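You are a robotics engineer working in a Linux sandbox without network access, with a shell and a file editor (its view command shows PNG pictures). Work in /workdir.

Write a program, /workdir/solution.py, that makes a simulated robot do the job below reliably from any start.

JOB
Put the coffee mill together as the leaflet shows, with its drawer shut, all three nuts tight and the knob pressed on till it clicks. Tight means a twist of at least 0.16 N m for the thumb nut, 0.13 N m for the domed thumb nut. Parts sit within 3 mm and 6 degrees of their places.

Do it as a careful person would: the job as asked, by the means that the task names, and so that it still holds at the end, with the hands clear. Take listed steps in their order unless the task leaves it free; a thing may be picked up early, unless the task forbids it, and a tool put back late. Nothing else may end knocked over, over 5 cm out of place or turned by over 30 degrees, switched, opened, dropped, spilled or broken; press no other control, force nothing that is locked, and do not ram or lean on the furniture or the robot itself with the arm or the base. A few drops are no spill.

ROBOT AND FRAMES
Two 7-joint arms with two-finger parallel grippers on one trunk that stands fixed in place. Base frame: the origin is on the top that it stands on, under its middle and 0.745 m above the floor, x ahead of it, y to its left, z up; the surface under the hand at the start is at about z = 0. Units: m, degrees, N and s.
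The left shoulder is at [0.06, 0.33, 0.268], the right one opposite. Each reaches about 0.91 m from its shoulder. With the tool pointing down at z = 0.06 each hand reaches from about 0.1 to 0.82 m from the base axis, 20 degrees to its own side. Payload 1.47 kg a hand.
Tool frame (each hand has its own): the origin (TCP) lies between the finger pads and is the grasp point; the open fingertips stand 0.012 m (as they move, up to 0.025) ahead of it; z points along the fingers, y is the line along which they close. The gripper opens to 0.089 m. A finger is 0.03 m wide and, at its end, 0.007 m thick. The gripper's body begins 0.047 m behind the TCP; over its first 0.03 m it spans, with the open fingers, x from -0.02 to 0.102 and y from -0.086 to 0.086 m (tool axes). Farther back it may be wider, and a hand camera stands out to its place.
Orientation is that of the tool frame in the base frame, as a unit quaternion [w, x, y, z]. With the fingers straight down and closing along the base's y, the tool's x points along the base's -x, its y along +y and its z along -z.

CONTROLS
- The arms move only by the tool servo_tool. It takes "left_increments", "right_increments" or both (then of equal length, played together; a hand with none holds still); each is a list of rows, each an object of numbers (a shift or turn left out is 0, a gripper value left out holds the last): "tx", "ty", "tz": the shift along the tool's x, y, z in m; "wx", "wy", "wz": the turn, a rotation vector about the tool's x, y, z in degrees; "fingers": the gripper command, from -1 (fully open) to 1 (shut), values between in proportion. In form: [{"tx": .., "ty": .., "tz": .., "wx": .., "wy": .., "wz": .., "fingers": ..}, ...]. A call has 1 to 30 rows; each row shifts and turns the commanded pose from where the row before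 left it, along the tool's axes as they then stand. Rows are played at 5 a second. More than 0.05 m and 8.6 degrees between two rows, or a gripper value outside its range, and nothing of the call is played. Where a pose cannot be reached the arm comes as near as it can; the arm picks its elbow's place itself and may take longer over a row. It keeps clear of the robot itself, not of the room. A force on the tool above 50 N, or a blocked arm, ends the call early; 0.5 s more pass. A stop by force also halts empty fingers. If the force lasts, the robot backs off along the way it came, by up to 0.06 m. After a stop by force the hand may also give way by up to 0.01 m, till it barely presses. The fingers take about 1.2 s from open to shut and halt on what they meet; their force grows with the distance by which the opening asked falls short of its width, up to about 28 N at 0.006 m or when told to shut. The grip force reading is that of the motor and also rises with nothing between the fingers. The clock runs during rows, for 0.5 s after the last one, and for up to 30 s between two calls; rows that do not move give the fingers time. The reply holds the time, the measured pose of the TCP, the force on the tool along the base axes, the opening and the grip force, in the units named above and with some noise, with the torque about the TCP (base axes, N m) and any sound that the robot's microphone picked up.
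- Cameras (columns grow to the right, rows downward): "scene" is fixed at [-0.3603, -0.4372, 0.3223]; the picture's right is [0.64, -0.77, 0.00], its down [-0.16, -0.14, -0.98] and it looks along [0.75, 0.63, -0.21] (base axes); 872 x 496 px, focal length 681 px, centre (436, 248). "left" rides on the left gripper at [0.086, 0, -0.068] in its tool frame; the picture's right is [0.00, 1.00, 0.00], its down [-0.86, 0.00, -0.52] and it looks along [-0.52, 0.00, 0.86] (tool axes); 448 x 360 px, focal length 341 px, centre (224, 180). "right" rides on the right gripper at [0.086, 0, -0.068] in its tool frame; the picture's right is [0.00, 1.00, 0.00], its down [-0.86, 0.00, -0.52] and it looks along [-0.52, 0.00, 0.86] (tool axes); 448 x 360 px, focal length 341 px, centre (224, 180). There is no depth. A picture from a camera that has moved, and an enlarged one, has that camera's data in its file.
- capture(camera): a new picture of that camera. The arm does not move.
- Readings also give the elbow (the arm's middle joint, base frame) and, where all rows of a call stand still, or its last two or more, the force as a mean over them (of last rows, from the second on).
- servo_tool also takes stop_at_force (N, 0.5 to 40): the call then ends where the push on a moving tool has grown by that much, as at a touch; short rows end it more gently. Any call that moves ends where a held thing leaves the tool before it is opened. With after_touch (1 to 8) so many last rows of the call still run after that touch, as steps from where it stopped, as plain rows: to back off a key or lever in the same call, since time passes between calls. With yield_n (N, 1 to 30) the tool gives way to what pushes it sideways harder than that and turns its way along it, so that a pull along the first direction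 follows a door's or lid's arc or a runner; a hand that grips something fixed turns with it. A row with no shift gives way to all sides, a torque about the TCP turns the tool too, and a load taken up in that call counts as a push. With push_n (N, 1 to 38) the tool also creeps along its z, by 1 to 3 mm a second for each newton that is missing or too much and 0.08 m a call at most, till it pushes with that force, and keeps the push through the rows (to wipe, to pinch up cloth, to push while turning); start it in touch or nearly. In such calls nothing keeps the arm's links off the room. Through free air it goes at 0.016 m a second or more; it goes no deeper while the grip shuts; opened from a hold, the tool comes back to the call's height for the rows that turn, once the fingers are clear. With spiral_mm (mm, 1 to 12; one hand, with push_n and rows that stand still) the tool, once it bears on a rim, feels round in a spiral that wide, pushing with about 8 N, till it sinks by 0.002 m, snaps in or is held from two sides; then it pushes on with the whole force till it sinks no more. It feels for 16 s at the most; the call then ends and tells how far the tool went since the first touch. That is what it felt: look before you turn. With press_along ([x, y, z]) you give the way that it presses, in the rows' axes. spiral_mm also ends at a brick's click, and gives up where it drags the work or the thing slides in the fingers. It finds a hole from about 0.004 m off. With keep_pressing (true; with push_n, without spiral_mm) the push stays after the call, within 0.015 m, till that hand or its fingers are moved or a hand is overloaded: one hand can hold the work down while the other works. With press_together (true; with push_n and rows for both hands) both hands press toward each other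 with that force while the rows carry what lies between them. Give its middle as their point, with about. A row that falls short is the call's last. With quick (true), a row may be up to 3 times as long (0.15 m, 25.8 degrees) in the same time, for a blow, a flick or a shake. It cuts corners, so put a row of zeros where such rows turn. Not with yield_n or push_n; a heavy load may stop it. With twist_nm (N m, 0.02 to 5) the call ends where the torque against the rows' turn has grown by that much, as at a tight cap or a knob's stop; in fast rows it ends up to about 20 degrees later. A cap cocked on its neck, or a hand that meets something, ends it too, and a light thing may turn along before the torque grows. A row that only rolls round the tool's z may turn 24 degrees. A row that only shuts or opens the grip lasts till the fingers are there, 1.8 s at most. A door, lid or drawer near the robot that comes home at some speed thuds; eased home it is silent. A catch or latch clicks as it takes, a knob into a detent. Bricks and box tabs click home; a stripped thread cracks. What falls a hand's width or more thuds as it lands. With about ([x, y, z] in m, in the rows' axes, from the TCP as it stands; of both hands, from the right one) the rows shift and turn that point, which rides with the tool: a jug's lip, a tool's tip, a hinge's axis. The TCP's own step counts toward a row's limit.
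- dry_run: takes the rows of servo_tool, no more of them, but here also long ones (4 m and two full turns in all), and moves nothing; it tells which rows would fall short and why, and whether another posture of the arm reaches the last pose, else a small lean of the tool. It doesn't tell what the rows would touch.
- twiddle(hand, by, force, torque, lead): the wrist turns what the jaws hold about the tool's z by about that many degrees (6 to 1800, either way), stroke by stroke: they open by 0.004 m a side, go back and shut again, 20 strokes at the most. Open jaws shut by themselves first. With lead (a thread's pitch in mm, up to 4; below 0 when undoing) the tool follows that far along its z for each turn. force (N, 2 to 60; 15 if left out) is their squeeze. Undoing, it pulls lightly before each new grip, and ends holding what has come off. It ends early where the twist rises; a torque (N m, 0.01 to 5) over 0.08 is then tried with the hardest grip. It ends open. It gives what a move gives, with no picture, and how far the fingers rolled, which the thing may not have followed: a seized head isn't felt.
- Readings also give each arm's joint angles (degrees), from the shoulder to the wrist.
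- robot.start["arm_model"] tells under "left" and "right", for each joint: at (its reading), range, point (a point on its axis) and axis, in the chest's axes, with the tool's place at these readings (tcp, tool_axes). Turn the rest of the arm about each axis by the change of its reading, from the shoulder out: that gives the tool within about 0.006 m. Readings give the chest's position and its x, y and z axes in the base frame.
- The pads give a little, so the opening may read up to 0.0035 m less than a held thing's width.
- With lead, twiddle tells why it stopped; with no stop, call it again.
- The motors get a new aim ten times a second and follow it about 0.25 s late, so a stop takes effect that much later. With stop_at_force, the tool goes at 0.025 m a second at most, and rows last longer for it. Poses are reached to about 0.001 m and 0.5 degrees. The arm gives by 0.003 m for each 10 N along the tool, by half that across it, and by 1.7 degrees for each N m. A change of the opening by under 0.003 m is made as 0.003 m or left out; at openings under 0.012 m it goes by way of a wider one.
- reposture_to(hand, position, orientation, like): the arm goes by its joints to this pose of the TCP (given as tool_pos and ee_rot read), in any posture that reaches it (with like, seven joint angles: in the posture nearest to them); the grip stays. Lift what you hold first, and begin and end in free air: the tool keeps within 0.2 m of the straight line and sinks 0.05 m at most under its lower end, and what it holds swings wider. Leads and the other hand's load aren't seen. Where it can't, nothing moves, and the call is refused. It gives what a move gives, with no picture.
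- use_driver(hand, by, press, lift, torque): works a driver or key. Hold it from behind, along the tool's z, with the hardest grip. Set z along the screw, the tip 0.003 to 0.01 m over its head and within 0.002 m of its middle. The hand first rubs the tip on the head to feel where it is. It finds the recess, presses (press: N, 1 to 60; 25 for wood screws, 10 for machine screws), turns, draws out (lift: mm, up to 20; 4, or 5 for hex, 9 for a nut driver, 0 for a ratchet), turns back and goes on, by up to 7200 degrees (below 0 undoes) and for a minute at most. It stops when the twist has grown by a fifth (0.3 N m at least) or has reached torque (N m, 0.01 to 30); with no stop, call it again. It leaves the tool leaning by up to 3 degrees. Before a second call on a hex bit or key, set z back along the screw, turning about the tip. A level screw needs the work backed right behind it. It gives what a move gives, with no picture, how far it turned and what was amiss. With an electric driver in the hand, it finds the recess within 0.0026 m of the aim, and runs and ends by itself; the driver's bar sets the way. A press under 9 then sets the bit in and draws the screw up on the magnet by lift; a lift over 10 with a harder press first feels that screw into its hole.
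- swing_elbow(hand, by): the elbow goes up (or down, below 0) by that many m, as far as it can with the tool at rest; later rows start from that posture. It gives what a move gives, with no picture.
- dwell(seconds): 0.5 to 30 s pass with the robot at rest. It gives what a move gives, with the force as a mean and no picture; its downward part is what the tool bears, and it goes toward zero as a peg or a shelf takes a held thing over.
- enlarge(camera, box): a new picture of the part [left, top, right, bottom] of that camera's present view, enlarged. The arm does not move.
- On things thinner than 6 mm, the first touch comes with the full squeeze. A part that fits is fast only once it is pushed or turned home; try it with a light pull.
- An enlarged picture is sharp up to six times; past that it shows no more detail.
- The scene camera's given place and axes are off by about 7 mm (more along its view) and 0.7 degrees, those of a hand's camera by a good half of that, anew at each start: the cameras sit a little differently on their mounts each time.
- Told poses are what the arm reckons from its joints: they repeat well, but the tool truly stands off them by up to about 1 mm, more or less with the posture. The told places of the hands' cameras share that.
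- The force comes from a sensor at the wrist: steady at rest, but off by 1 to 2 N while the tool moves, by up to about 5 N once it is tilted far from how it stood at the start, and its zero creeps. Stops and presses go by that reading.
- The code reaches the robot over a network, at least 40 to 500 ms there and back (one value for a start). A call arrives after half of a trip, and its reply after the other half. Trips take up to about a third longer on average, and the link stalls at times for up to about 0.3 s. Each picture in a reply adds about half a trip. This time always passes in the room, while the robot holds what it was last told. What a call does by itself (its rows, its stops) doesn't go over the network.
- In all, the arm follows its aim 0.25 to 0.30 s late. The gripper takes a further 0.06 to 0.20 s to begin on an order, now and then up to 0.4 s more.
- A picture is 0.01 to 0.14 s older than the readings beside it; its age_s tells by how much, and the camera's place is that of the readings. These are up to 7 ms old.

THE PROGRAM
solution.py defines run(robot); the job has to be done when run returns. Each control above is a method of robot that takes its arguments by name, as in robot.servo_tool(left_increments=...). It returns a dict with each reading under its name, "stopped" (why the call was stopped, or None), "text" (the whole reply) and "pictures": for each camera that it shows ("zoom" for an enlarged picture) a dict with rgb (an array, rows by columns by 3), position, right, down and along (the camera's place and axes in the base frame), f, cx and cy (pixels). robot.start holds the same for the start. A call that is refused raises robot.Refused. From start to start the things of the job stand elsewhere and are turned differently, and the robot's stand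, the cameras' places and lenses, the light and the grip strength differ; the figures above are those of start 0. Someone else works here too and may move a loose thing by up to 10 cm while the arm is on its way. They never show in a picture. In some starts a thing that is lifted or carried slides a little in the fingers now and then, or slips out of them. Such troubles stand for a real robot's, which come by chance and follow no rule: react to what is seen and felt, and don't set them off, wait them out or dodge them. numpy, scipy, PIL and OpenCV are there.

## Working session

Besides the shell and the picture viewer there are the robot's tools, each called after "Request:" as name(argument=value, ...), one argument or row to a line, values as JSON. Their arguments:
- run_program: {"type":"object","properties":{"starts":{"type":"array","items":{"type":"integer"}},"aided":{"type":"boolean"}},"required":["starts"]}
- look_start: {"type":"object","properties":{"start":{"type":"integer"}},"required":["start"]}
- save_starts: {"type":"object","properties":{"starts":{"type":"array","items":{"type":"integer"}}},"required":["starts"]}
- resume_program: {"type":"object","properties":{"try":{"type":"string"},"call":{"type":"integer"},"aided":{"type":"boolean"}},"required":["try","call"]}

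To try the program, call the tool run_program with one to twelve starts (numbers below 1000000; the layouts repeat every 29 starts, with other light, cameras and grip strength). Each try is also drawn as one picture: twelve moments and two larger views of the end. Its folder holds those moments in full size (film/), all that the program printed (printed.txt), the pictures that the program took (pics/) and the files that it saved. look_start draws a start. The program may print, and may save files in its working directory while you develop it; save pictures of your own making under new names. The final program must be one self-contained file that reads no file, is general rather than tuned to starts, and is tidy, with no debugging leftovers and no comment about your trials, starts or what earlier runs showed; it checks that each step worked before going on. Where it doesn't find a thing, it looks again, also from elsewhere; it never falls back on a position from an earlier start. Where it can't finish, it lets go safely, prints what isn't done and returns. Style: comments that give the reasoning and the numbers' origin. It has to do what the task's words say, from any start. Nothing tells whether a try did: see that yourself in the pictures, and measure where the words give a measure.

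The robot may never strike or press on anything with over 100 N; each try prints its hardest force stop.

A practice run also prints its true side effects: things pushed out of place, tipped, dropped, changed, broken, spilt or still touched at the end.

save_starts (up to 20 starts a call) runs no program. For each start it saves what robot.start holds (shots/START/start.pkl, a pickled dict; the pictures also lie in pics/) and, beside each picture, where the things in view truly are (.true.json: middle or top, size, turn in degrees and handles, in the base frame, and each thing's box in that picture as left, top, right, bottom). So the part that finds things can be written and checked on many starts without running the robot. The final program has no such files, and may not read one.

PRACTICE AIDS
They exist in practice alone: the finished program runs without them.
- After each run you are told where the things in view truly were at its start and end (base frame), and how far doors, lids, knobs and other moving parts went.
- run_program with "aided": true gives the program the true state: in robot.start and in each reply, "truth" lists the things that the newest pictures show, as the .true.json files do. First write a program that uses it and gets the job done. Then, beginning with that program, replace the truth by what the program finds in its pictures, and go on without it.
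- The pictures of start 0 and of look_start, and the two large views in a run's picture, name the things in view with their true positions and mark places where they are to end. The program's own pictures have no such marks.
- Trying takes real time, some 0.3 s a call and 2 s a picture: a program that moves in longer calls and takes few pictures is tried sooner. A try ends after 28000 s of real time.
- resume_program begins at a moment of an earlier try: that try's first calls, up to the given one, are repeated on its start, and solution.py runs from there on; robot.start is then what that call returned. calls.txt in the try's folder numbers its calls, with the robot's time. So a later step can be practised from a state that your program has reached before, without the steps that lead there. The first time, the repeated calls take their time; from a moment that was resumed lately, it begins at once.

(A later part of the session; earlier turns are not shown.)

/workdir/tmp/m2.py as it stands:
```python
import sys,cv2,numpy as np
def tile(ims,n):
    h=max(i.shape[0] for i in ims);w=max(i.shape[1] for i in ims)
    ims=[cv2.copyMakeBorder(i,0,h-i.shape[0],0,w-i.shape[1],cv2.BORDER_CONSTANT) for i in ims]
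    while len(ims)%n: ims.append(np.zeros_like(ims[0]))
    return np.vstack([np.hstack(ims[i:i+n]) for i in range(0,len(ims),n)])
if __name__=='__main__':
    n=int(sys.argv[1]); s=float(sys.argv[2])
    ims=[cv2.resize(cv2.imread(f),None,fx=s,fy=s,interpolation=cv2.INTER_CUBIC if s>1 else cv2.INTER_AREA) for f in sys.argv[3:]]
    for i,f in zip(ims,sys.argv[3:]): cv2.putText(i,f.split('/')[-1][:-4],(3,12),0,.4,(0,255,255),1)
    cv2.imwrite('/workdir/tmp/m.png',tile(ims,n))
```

View /workdir/tmp/m.png

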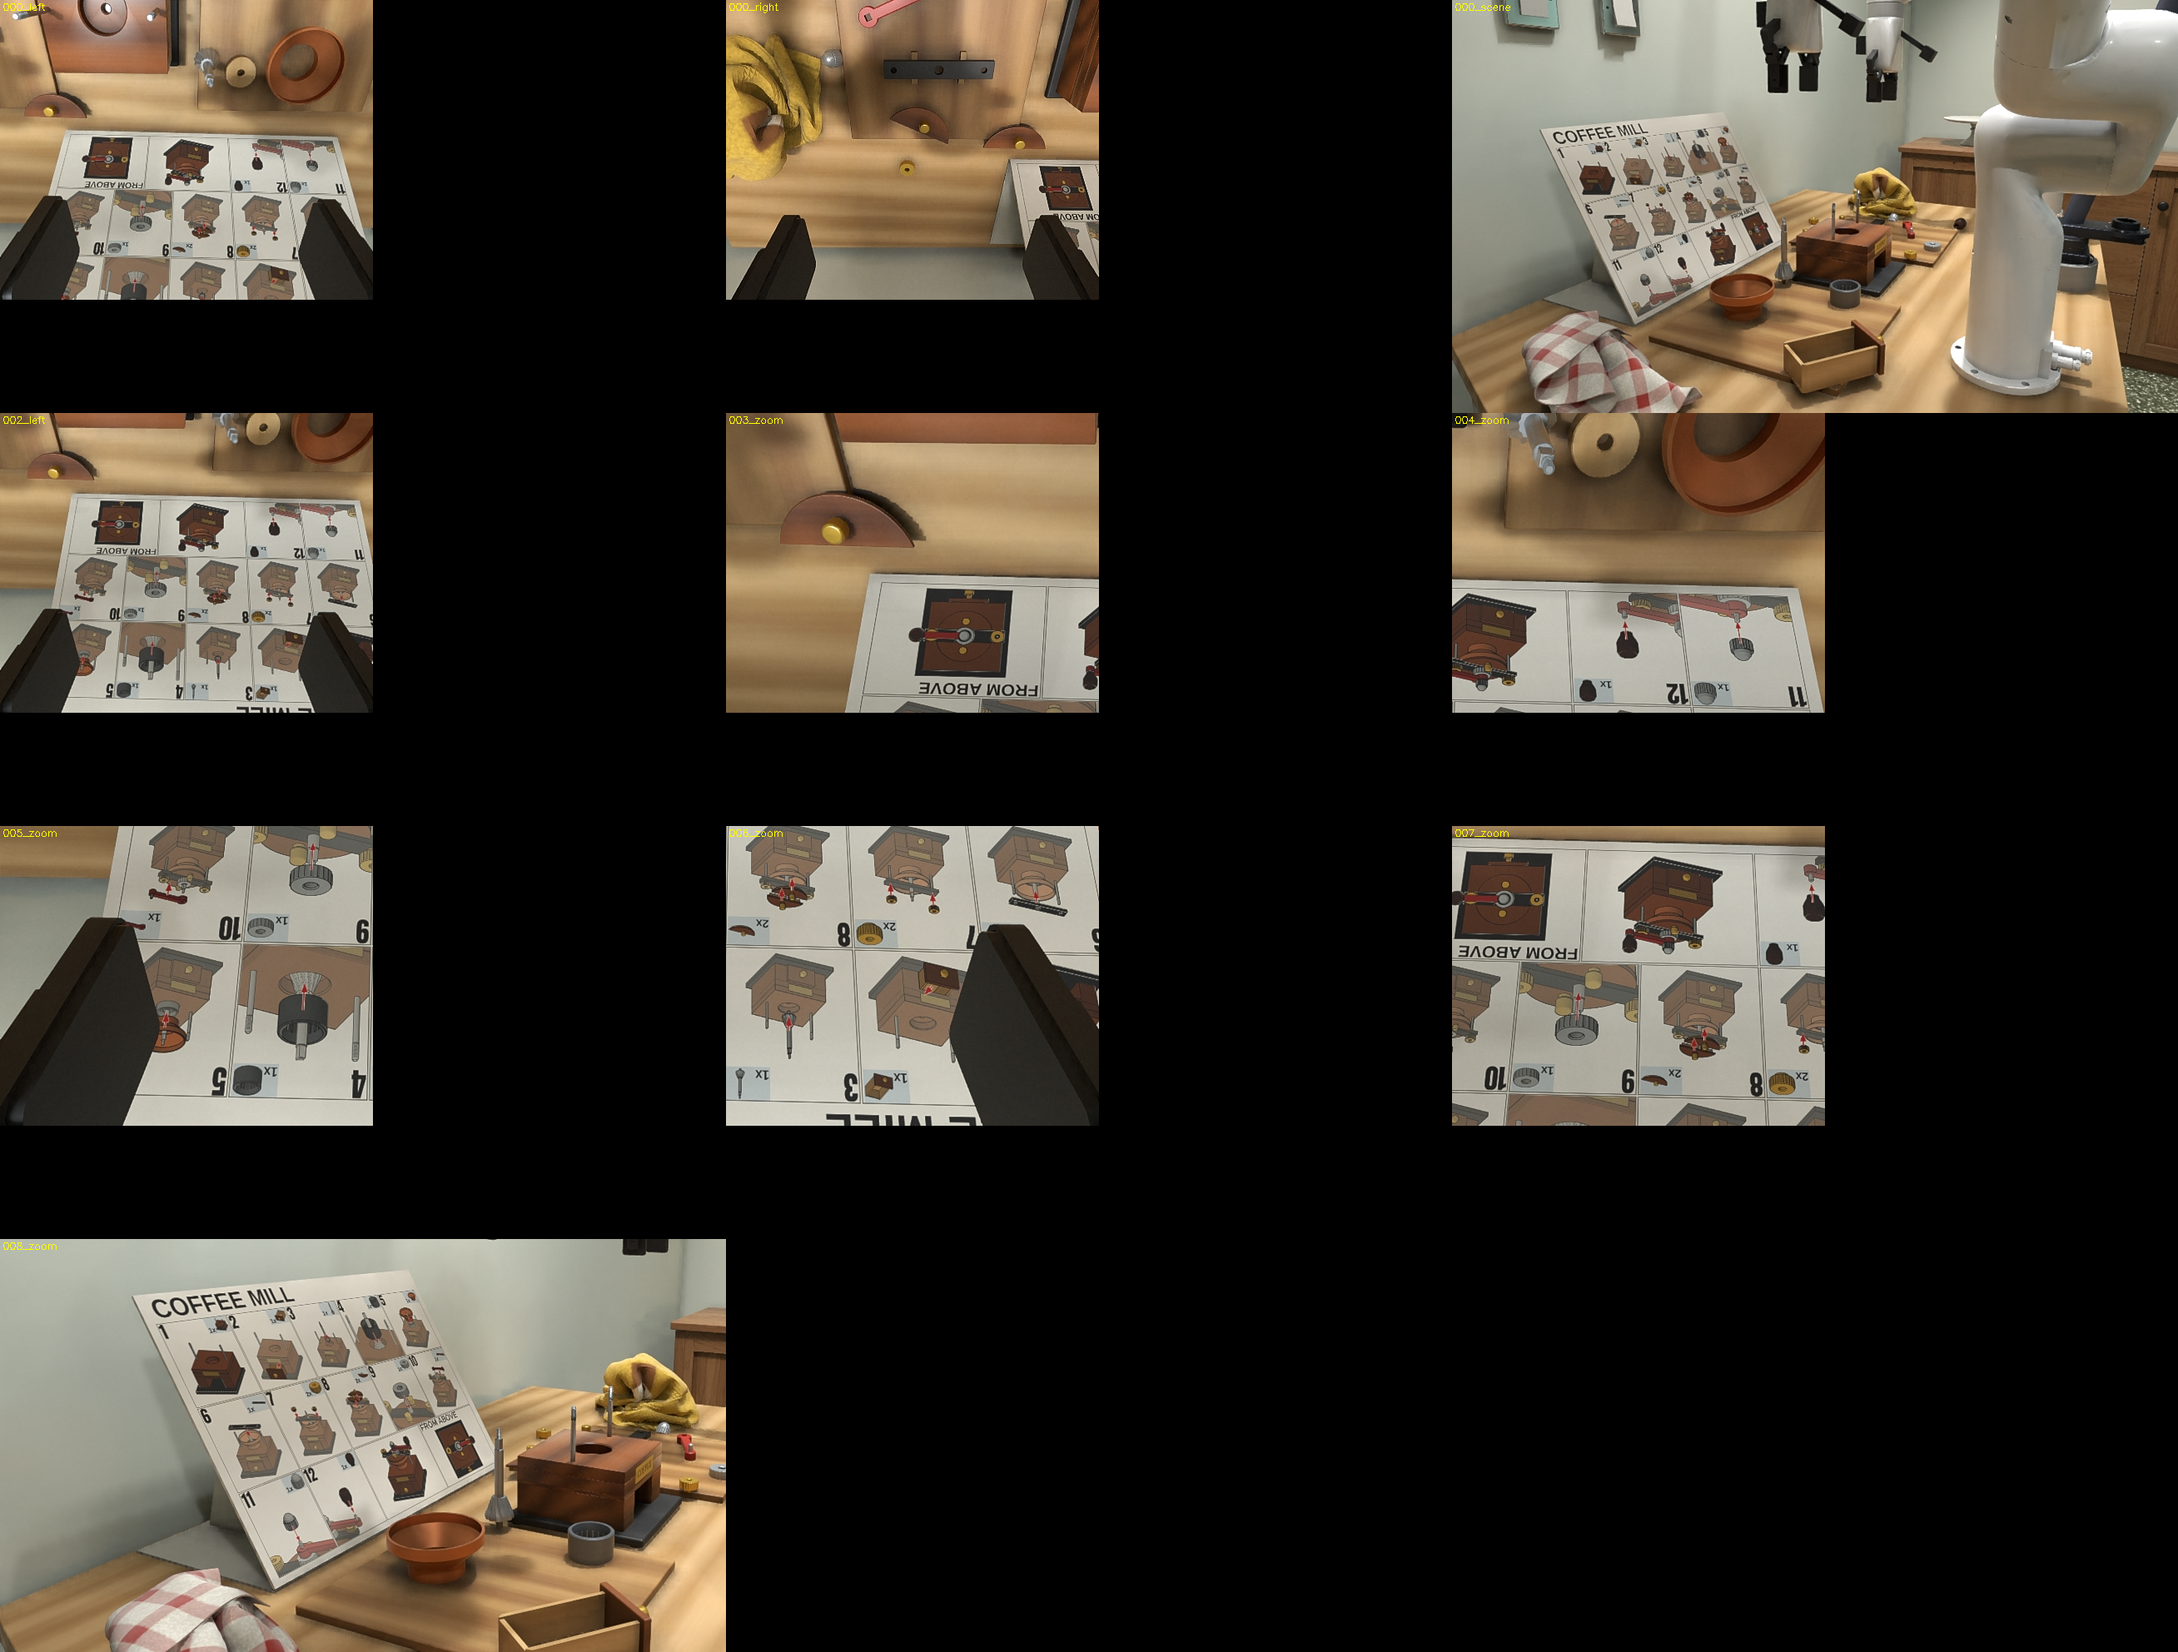

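```bash
cd /workdir; mkdir -p dev; cat > dev/ex.py <<'E'
import numpy as np, os, sys, time, json, pickle
from scipy.spatial.transform import Rotation as Rot
def q2R(q): return Rot.from_quat([q[1],q[2],q[3],q[0]]).as_matrix()
D=np.diag([-1.,1,-1])
def Rz(a): return Rot.from_euler('z',a,degrees=True).as_matrix()
def Ry(a): return Rot.from_euler('y',a,degrees=True).as_matrix()
def Rx(a): return Rot.from_euler('x',a,degrees=True).as_matrix()
CAMP=np.array([.086,0,-.068]); CAMA=np.degrees(np.arcsin(.52))
class X:
    def __init__(s,robot):
        s.r=robot; s.st=dict(robot.start)
        s.truth=robot.start.get('truth')
    def up(s,r):
        s.st.update(r); return r
    def pose(s,h): return np.array(s.st[h+'_tool_pos']), q2R(s.st[h+'_ee_rot'])
    def go(s,h,p,R=None,fingers=None,step=.04,**kw):
        p0,R0=s.pose(h); p=np.array(p,float)
        if R is None: R=R0
        rv=Rot.from_matrix(R0.T@R).as_rotvec()
        n=int(max(np.linalg.norm(p-p0)/step,np.degrees(np.linalg.norm(rv))/8,0))+1
        rows=[];Rc=R0
        for i in range(n):
            t=Rc.T@((p-p0)/n); w=np.degrees(rv/n)
            rows.append(dict(tx=t[0],ty=t[1],tz=t[2],wx=w[0],wy=w[1],wz=w[2])); Rc=Rc@Rot.from_rotvec(rv/n).as_matrix()
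            if fingers is not None: rows[-1]['fingers']=fingers
        for i in range(0,n,30):
            r=s.up(s.r.servo_tool(**{h+'_increments':rows[i:i+30]},**kw))
            if r['stopped']: print('stopped',r['stopped']); break
        e=np.linalg.norm(s.pose(h)[0]-p)
        if e>.002: print('off by',e, r['text'][-300:])
        return r
    def aim(s,h,target,dist,yaw=0,pitch=90):
        """camera looks at target from dist; pitch 90 = straight down; yaw = heading"""
        R=Rz(yaw)@Ry(pitch-90+CAMA)@D
        along=R@np.array([-np.sin(np.radians(CAMA)),0,np.cos(np.radians(CAMA))])
        c=np.array(target)-dist*along
        return s.go(h,c-R@CAMP,R)
    def cap(s,h):
        r=s.r.capture(camera=h); s.truth=r.get('truth'); s.last=r['pictures'][h]; return s.last
    def zoom(s,h,P,size,pic=None):
        pic=pic or s.last
        d=np.array(P)-pic['position']; z=d@pic['along']
        u=pic['cx']+pic['f']*(d@pic['right'])/z; v=pic['cy']+pic['f']*(d@pic['down'])/z
        hw=max(pic['f']*size/z/2,448/12); hh=hw*360/448
        u=np.clip(u,hw,448-hw); v=np.clip(v,hh,360-hh)
        return s.r.enlarge(camera=h,box=[int(u-hw),int(v-hh),int(u+hw),int(v+hh)])['pictures']['zoom']
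E
cat > solution.py <<'E'
import sys; sys.path.insert(0,'/workdir/dev')
from ex import *
def run(robot):
    x=X(robot)
    x.go('right',[.3,-.3,.3])
    # leaflet: centre (.622,.247,.133)
    x.go('left',[.42,.247,.27],Ry(-15)@D)
    for row,(px,pz) in enumerate([(.655,.205),(.605,.125),(.555,.045)]):
        for y in (.37,.247,.13):
            x.aim('left',[px,y,pz],.25,0,45 if row==2 else 40)
            p=x.cap('left')
            x.zoom('left',[px,y,pz],.17)
E
```

```text
(no output)
```

Request:
run_program(
  starts=[11],
)

```text
start 11: the program ran to its end; ended at 34 s after 29 calls; force stops 0; side effects: none; picture: runs/004_start11/film.png
truly, at the start (base frame, m): mill case middle [0.34, 0.14, 0.071], turned -90.0 degrees; grounds drawer middle [0.231, 0.441, 0.03], turned -38.0 degrees; burr spindle middle [0.41, 0.249, 0.066], turned -5.0 degrees; burr ring middle [0.294, 0.27, 0.024], turned -14.0 degrees; copper hopper middle [0.412, 0.368, 0.031], turned -97.0 degrees; bridge bar middle [0.38, -0.08, 0.022], turned -90.0 degrees; half lid middle [0.476, 0.035, 0.024], turned 89.0 degrees; half lid middle [0.452, -0.095, 0.024], turned 65.0 degrees; notched wheel middle [0.235, -0.037, 0.016], turned 82.0 degrees; mill crank middle [0.308, -0.126, 0.022], turned 112.0 degrees; thumb nut middle [0.259, 0.037, 0.017], turned 143.0 degrees; thumb nut middle [0.536, -0.12, 0.007], turned -178.0 degrees; crank knob middle [0.219, -0.232, 0.014], turned 79.0 degrees; domed thumb nut middle [0.37, -0.213, 0.014], turned 3.0 degrees; crank board middle [0.35, -0.08, 0.009], turned -90.0 degrees; mill leaflet middle [0.622, 0.247, 0.133], turned -91.0 degrees
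truly, at the end (base frame, m): mill case middle [0.34, 0.14, 0.071], turned -90.0 degrees; grounds drawer middle [0.231, 0.441, 0.03], turned -38.0 degrees; burr spindle middle [0.41, 0.249, 0.066], turned -5.0 degrees; burr ring middle [0.294, 0.27, 0.024], turned -14.0 degrees; copper hopper middle [0.412, 0.368, 0.031], turned -97.0 degrees; bridge bar middle [0.38, -0.08, 0.022], turned -90.0 degrees; half lid middle [0.476, 0.035, 0.024], turned 89.0 degrees; half lid middle [0.452, -0.095, 0.024], turned 65.0 degrees; notched wheel middle [0.235, -0.037, 0.016], turned 82.0 degrees; mill crank middle [0.308, -0.126, 0.022], turned 112.0 degrees; thumb nut middle [0.259, 0.037, 0.017], turned 143.0 degrees; thumb nut middle [0.536, -0.12, 0.007], turned -178.0 degrees; crank knob middle [0.219, -0.232, 0.014], turned 79.0 degrees; domed thumb nut middle [0.37, -0.213, 0.014], turned 3.0 degrees; mill leaflet middle [0.622, 0.247, 0.133], turned -91.0 degrees; crank board middle [0.35, -0.08, 0.009], turned -90.0 degrees
off by 0.0020369881541278706 ht_gripper_force: 0.0
right_joint angles: [44.8, -54.0, -23.7, 142.6, -18.9, 89.2, -149.3]
right_elbow: [-0.0741, -0.4921, 0.4788]
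left joints allow a turn about the tool's z of: [40.0, -360.0]
chest position: [-0.0001, -0.0001, 0.2679]
chest axes: [[1.0, 0.0, 0.0], [0.0, 1.0, 0.0], [0.0, 0.0, 1.0]]
```

```bash
cd /workdir; python3 - <<'E'
import glob,cv2,sys
sys.path.insert(0,'tmp')
from m2 import tile
fs=sorted(glob.glob('runs/004_start11/pics/*zoom.png'))
ims=[cv2.resize(cv2.imread(f)[::-1,::-1],None,fx=1.3,fy=1.3,interpolation=cv2.INTER_CUBIC) for f in fs]
cv2.imwrite('tmp/m.png',tile(ims,3))
E
```

```text
(no output)
```

View /workdir/tmp/m.png

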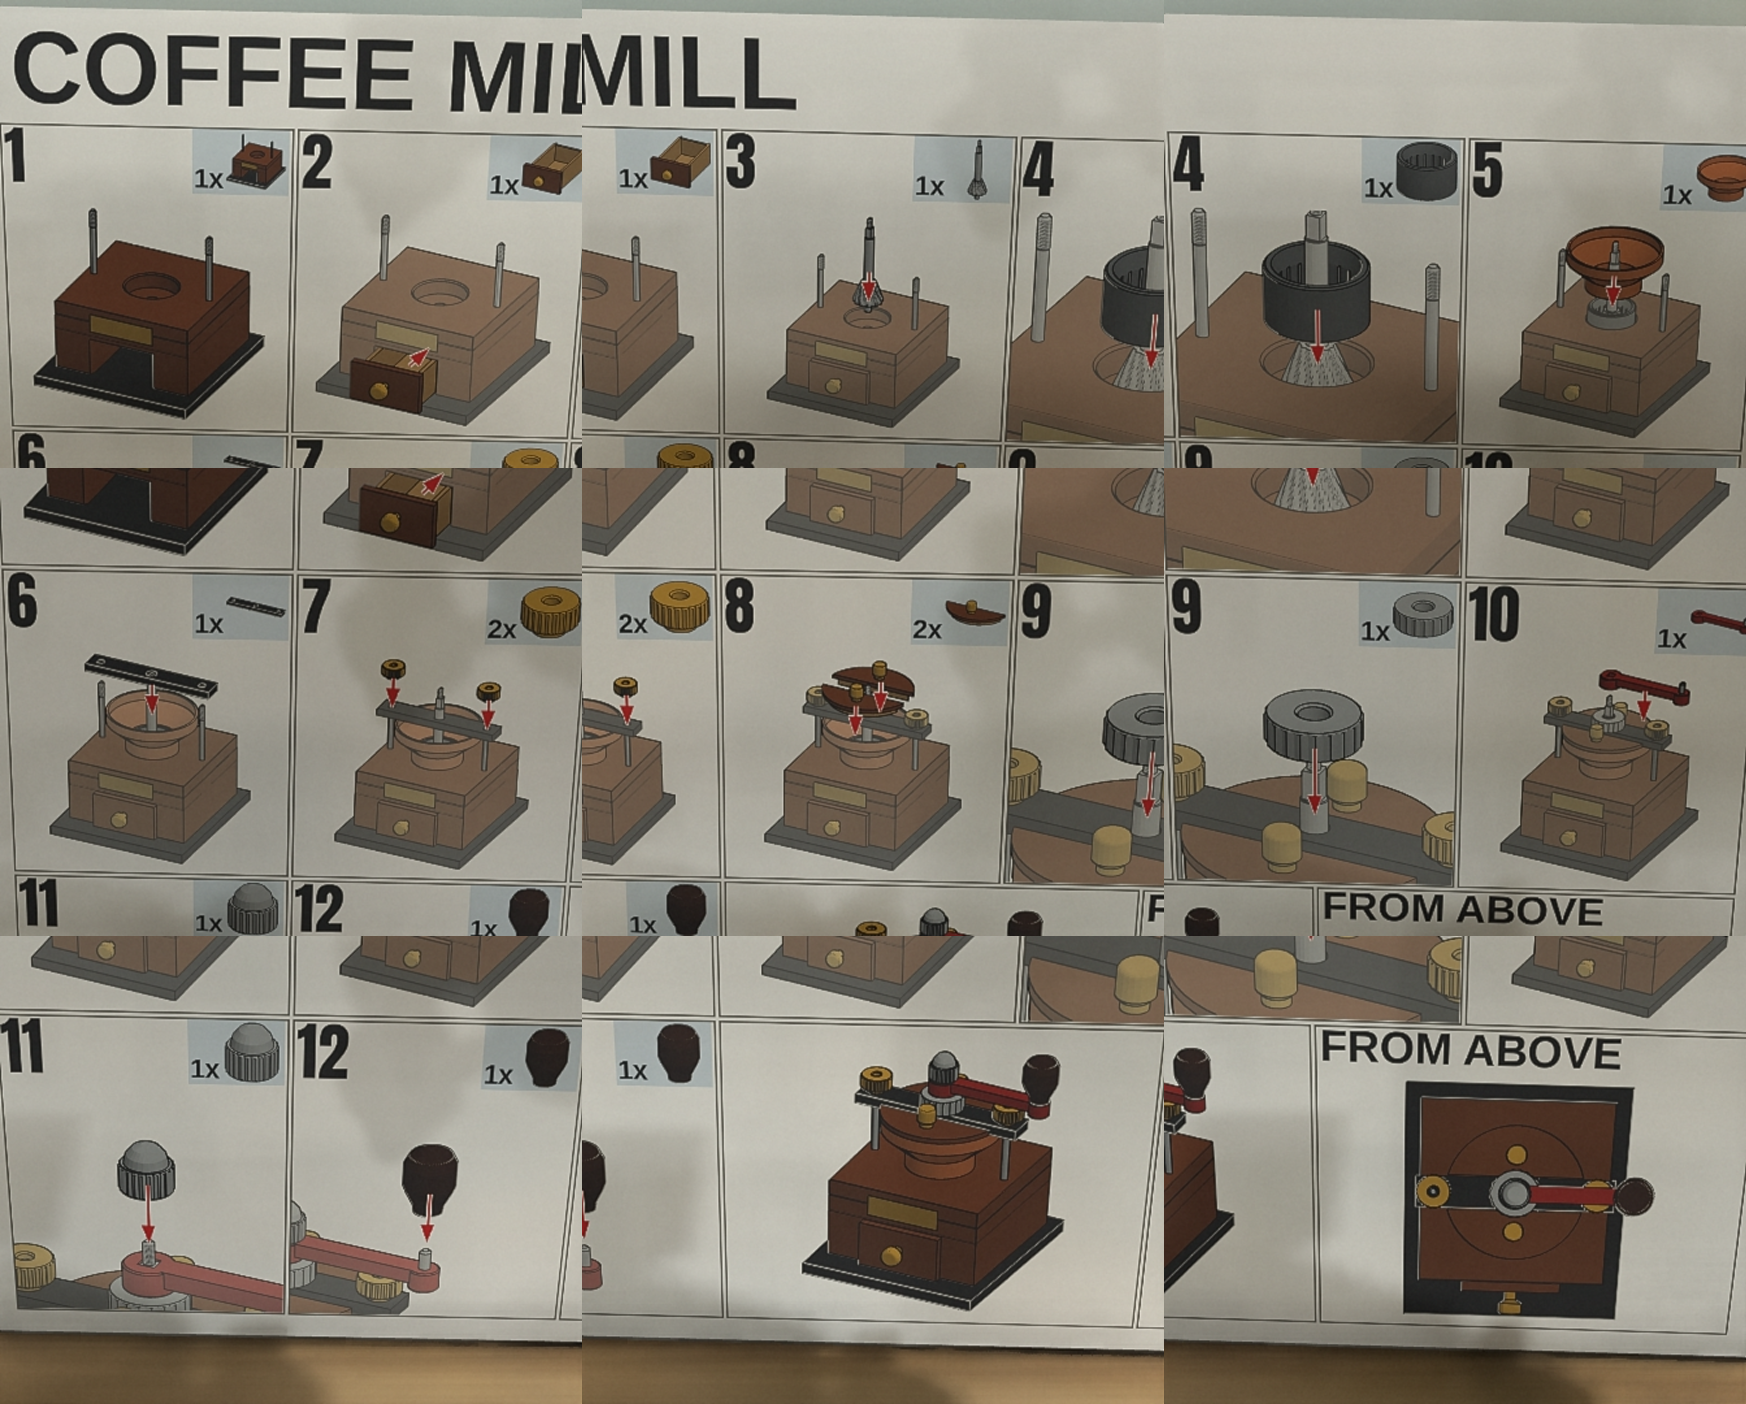

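```bash
cd /workdir; cat > solution.py <<'E'
import sys; sys.path.insert(0,'/workdir/dev')
from ex import *
def run(robot):
    x=X(robot)
    T=json.load(open('/workdir/shots/3/pics/000_scene.true.json'))['things']
    print(robot.start['truth'])
    log=[]
    def shots(h,name,c,size,views,d=.2):
        for yaw,pitch in views:
            x.aim(h,c,d,yaw,pitch); p=x.cap(h); z=x.zoom(h,c,size); log.append((name,z,x.truth))
    x.go('right',[.3,-.35,.3])
    shots('left','case',[.34,.09,.08],.22,[(0,88),(0,55)],.3)
    shots('left','case',[.34,.09,.08],.07,[(0,88),(0,55)],.26)
    shots('left','spindle',[.492,.205,.056],.15,[(0,60),(20,45)],.27)
    shots('left','spindle',[.492,.205,.095],.06,[(0,85),(0,55)],.22)
    shots('left','ring',[.263,.268,.024],.08,[(0,88),(-40,50)])
    shots('left','hopper',[.425,.365,.031],.13,[(0,88),(0,45)],.22)
    shots('left','drawer',[.215,.396,.03],.17,[(0,88),(60,50)],.22)
    x.go('left',[.3,.35,.3],D)
    shots('right','bridge',[.38,-.13,.022],.15,[(0,88),(0,45)])
    shots('right','lid',[.45,-.068,.024],.11,[(0,88),(0,45)])
    shots('right','lid',[.498,-.235,.02],.11,[(0,88),(-50,45)])
    shots('right','wheel',[.308,-.045,.016],.06,[(0,88),(0,45)])
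    shots('right','crank',[.525,-.116,.012],.12,[(0,88),(0,45)])
    shots('right','nut',[.245,-.04,.017],.05,[(0,88),(0,45)])
    shots('right','knob',[.279,-.176,.024],.06,[(0,88),(0,45),(60,45),(-60,45)])
    shots('right','dome',[.337,-.102,.02],.05,[(0,88),(0,45)])
    pickle.dump(log,open('log.pkl','wb'))
E
```

```text
(no output)
```

Request:
run_program(
  starts=[3],
  aided=true,
)

```text
start 3: the program ran to its end; ended at 92 s after 98 calls; force stops 0; side effects: none; picture: runs/005_start3/film.png
truly, at the start (base frame, m): mill case middle [0.34, 0.09, 0.071], turned -90.0 degrees; grounds drawer middle [0.215, 0.396, 0.03], turned 154.0 degrees; burr spindle middle [0.492, 0.205, 0.056], turned -104.0 degrees; burr ring middle [0.263, 0.268, 0.024], turned 77.0 degrees; copper hopper middle [0.425, 0.365, 0.031], turned -90.0 degrees; bridge bar middle [0.38, -0.13, 0.022], turned -90.0 degrees; half lid middle [0.45, -0.068, 0.024], turned -90.0 degrees; half lid middle [0.498, -0.235, 0.02], turned -27.0 degrees; notched wheel middle [0.308, -0.045, 0.016], turned -90.0 degrees; mill crank middle [0.525, -0.116, 0.012], turned -112.0 degrees; thumb nut middle [0.245, -0.04, 0.017], turned -90.0 degrees; thumb nut middle [0.225, -0.102, 0.017], turned -124.0 degrees; crank knob middle [0.279, -0.176, 0.024], turned 95.0 degrees; domed thumb nut middle [0.337, -0.102, 0.02], turned -34.0 degrees; hopper board middle [0.35, 0.31, 0.013], turned -90.0 degrees; crank board middle [0.35, -0.13, 0.009], turned -90.0 degrees
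truly, at the end (base frame, m): mill case middle [0.34, 0.09, 0.071], turned -90.0 degrees; grounds drawer middle [0.215, 0.396, 0.03], turned 154.0 degrees; burr spindle middle [0.492, 0.205, 0.056], turned -104.0 degrees; burr ring middle [0.263, 0.268, 0.024], turned 77.0 degrees; copper hopper middle [0.425, 0.365, 0.031], turned -90.0 degrees; bridge bar middle [0.38, -0.13, 0.022], turned -90.0 degrees; half lid middle [0.45, -0.068, 0.024], turned -90.0 degrees; half lid middle [0.498, -0.235, 0.02], turned -27.0 degrees; notched wheel middle [0.308, -0.045, 0.016], turned -90.0 degrees; mill crank middle [0.525, -0.116, 0.012], turned -112.0 degrees; thumb nut middle [0.245, -0.04, 0.017], turned -90.0 degrees; thumb nut middle [0.225, -0.102, 0.017], turned -124.0 degrees; crank knob middle [0.279, -0.176, 0.024], turned 95.0 degrees; domed thumb nut middle [0.337, -0.102, 0.02], turned -34.0 degrees; crank board middle [0.35, -0.13, 0.009], turned -90.0 degrees; hopper board middle [0.35, 0.31, 0.013], turned -90.0 degrees
'burr ring', 'centre': [0.263, 0.268, 0.024], 'size': [0.046, 0.046, 0.028], 'yaw': 77.0, 'tilt': 0, 'foot_top_z': [0.01, 0.038]}, {'name': 'copper hopper', 'centre': [0.425, 0.365, 0.031], 'size': [0.092, 0.092, 0.042], 'yaw': -90.0, 'tilt': 0, 'foot_top_z': [0.01, 0.052]}, {'name': 'bridge bar', 'centre': [0.38, -0.13, 0.022], 'size': [0.134, 0.022, 0.008], 'yaw': -90.0, 'tilt': 0, 'foot_top_z': [0.018, 0.026]}, {'name': 'half lid', 'centre': [0.45, -0.068, 0.024], 'size': [0.091, 0.035, 0.027], 'yaw': -90.0, 'tilt': 0, 'foot_top_z': [0.01, 0.037]}, {'name': 'half lid', 'centre': [0.498, -0.235, 0.02], 'size': [0.091, 0.035, 0.027], 'yaw': -27.0, 'tilt': 15, 'foot_top_z': [-0.005, 0.046]}, {'name': 'notched wheel', 'centre': [0.308, -0.045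, 0.016], 'size': [0.034, 0.034, 0.012], 'yaw': -90.0, 'tilt': 0, 'foot_top_z': [0.01, 0.022]}, {'name': 'mill crank', 'centre': [0.525, -0.116, 0.012], 'size': [0.099, 0.022, 0.023], 'yaw': -112.0, 'tilt': 0, 'foot_top_z': [0.0, 0.023]}, {'name': 'thumb nut', 'centre': [0.245, -0.04, 0.017], 'size': [0.024, 0.024, 0.014], 'yaw': -90.0, 'tilt': 0, 'foot_top_z': [0.01, 0.024]}, {'name': 'thumb nut', 'centre': [0.225, -0.102, 0.017], 'size': [0.024, 0.024, 0.014], 'yaw': -124.0, 'tilt': 0, 'foot_top_z': [0.01, 0.024]}, {'name': 'crank knob', 'centre': [0.279, -0.176, 0.024], 'size': [0.027, 0.027, 0.036], 'yaw': 95.0, 'tilt': 90, 'foot_top_z': [0.01, 0.037]}, {'name': 'domed thumb nut', 'centre': [0.337, -0.102, 0.02], 'size': [0.022, 0.022, 0.02], 'yaw': -34.0, 'tilt': 0, 'foot_top_z': [0.01, 0.031]}, {'name': 'hopper board', 'centre': [0.35, 0.31, 0.013], 'size': [0.24, 0.27, 0.026], 'yaw': -90.0, 'tilt': 0, 'foot_top_z': [0.0, 0.026]}, {'name': 'crank board', 'centre': [0.35, -0.13, 0.009], 'size': [0.24, 0.27, 0.018], 'yaw': -90.0, 'tilt': 0, 'foot_top_z': [0.0, 0.018]}]
off by 0.0025154736195958675 ght_gripper_force: 0.0
right_joint angles: [48.6, -61.0, -31.2, 141.8, -27.1, 94.7, -150.2]
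right_elbow: [-0.0752, -0.5241, 0.4492]
left joints allow a turn about the tool's z of: [20.0, -340.0]
chest position: [0.0002, -0.0001, 0.2682]
chest axes: [[1.0, 0.0, 0.0], [0.0, 1.0, 0.0], [0.0, 0.0, 1.0]]
off by 0.002378740262658722 ipper_force: 0.0
right_joint angles: [48.6, -61.0, -31.2, 141.8, -27.1, 94.7, -150.2]
right_elbow: [-0.0752, -0.5241, 0.4492]
left joints allow a turn about the tool's z of: [10.0, -10.0]
chest position: [0.0002, -0.0001, 0.2682]
chest axes: [[1.0, 0.0001, 0.0], [-0.0001, 1.0, 0.0], [0.0, 0.0, 1.0]]
```

Request:
look_start(
  start=1,
)

```text
t: 0.0
left_tool_pos: [0.3766, 0.1065, 0.3811]
left_ee_rot: [0.0, 0.0, 1.0, 0.0]
left_wrist_force: [0.0, 0.0, 0.0]
left_wrist_torque: [0.0, 0.0, 0.0]
left_gripper_width: 0.0888
left_gripper_force: 0.1
left_joint angles: [49.3, -17.1, -11.4, 108.9, -3.3, 87.9, -141.6]
left_elbow: [0.0438, 0.3651, 0.5631]
right_tool_pos: [0.3857, -0.2561, 0.33]
right_ee_rot: [0.0, -0.001, 1.0, 0.0]
right_wrist_force: [0.0, 0.0, 0.0]
right_wrist_torque: [0.0, 0.0, 0.0]
right_gripper_width: 0.0888
right_gripper_force: 0.1
right_joint angles: [73.3, -42.7, -41.4, 125.2, -26.6, 89.5, -139.5]
right_elbow: [0.0449, -0.5029, 0.5099]
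chest position: [-0.0001, 0.0001, 0.2681]
chest axes: [[1.0, 0.0004, 0.0], [-0.0004, 1.0, 0.0], [0.0, 0.0, 1.0]]
pictures: runs/006_start1/pics/000_scene.png, runs/006_start1/pics/000_right.png, runs/006_start1/pics/000_left.png
```

```bash
cd /workdir; python3 - <<'E'
import glob,cv2,sys
sys.path.insert(0,'tmp')
from m2 import tile
fs=sorted(glob.glob('runs/005_start3/pics/*zoom.png'))
ims=[cv2.imread(f)[::-1,::-1].copy() for f in fs]
for i,(m,f) in enumerate(zip(ims,fs)): cv2.putText(m,str(i),(3,15),0,.5,(0,255,255),1)
cv2.imwrite('tmp/m.png',tile(ims[:14],4));cv2.imwrite('tmp/m1.png',tile(ims[14:],5))
E
```

```text
(no output)
```

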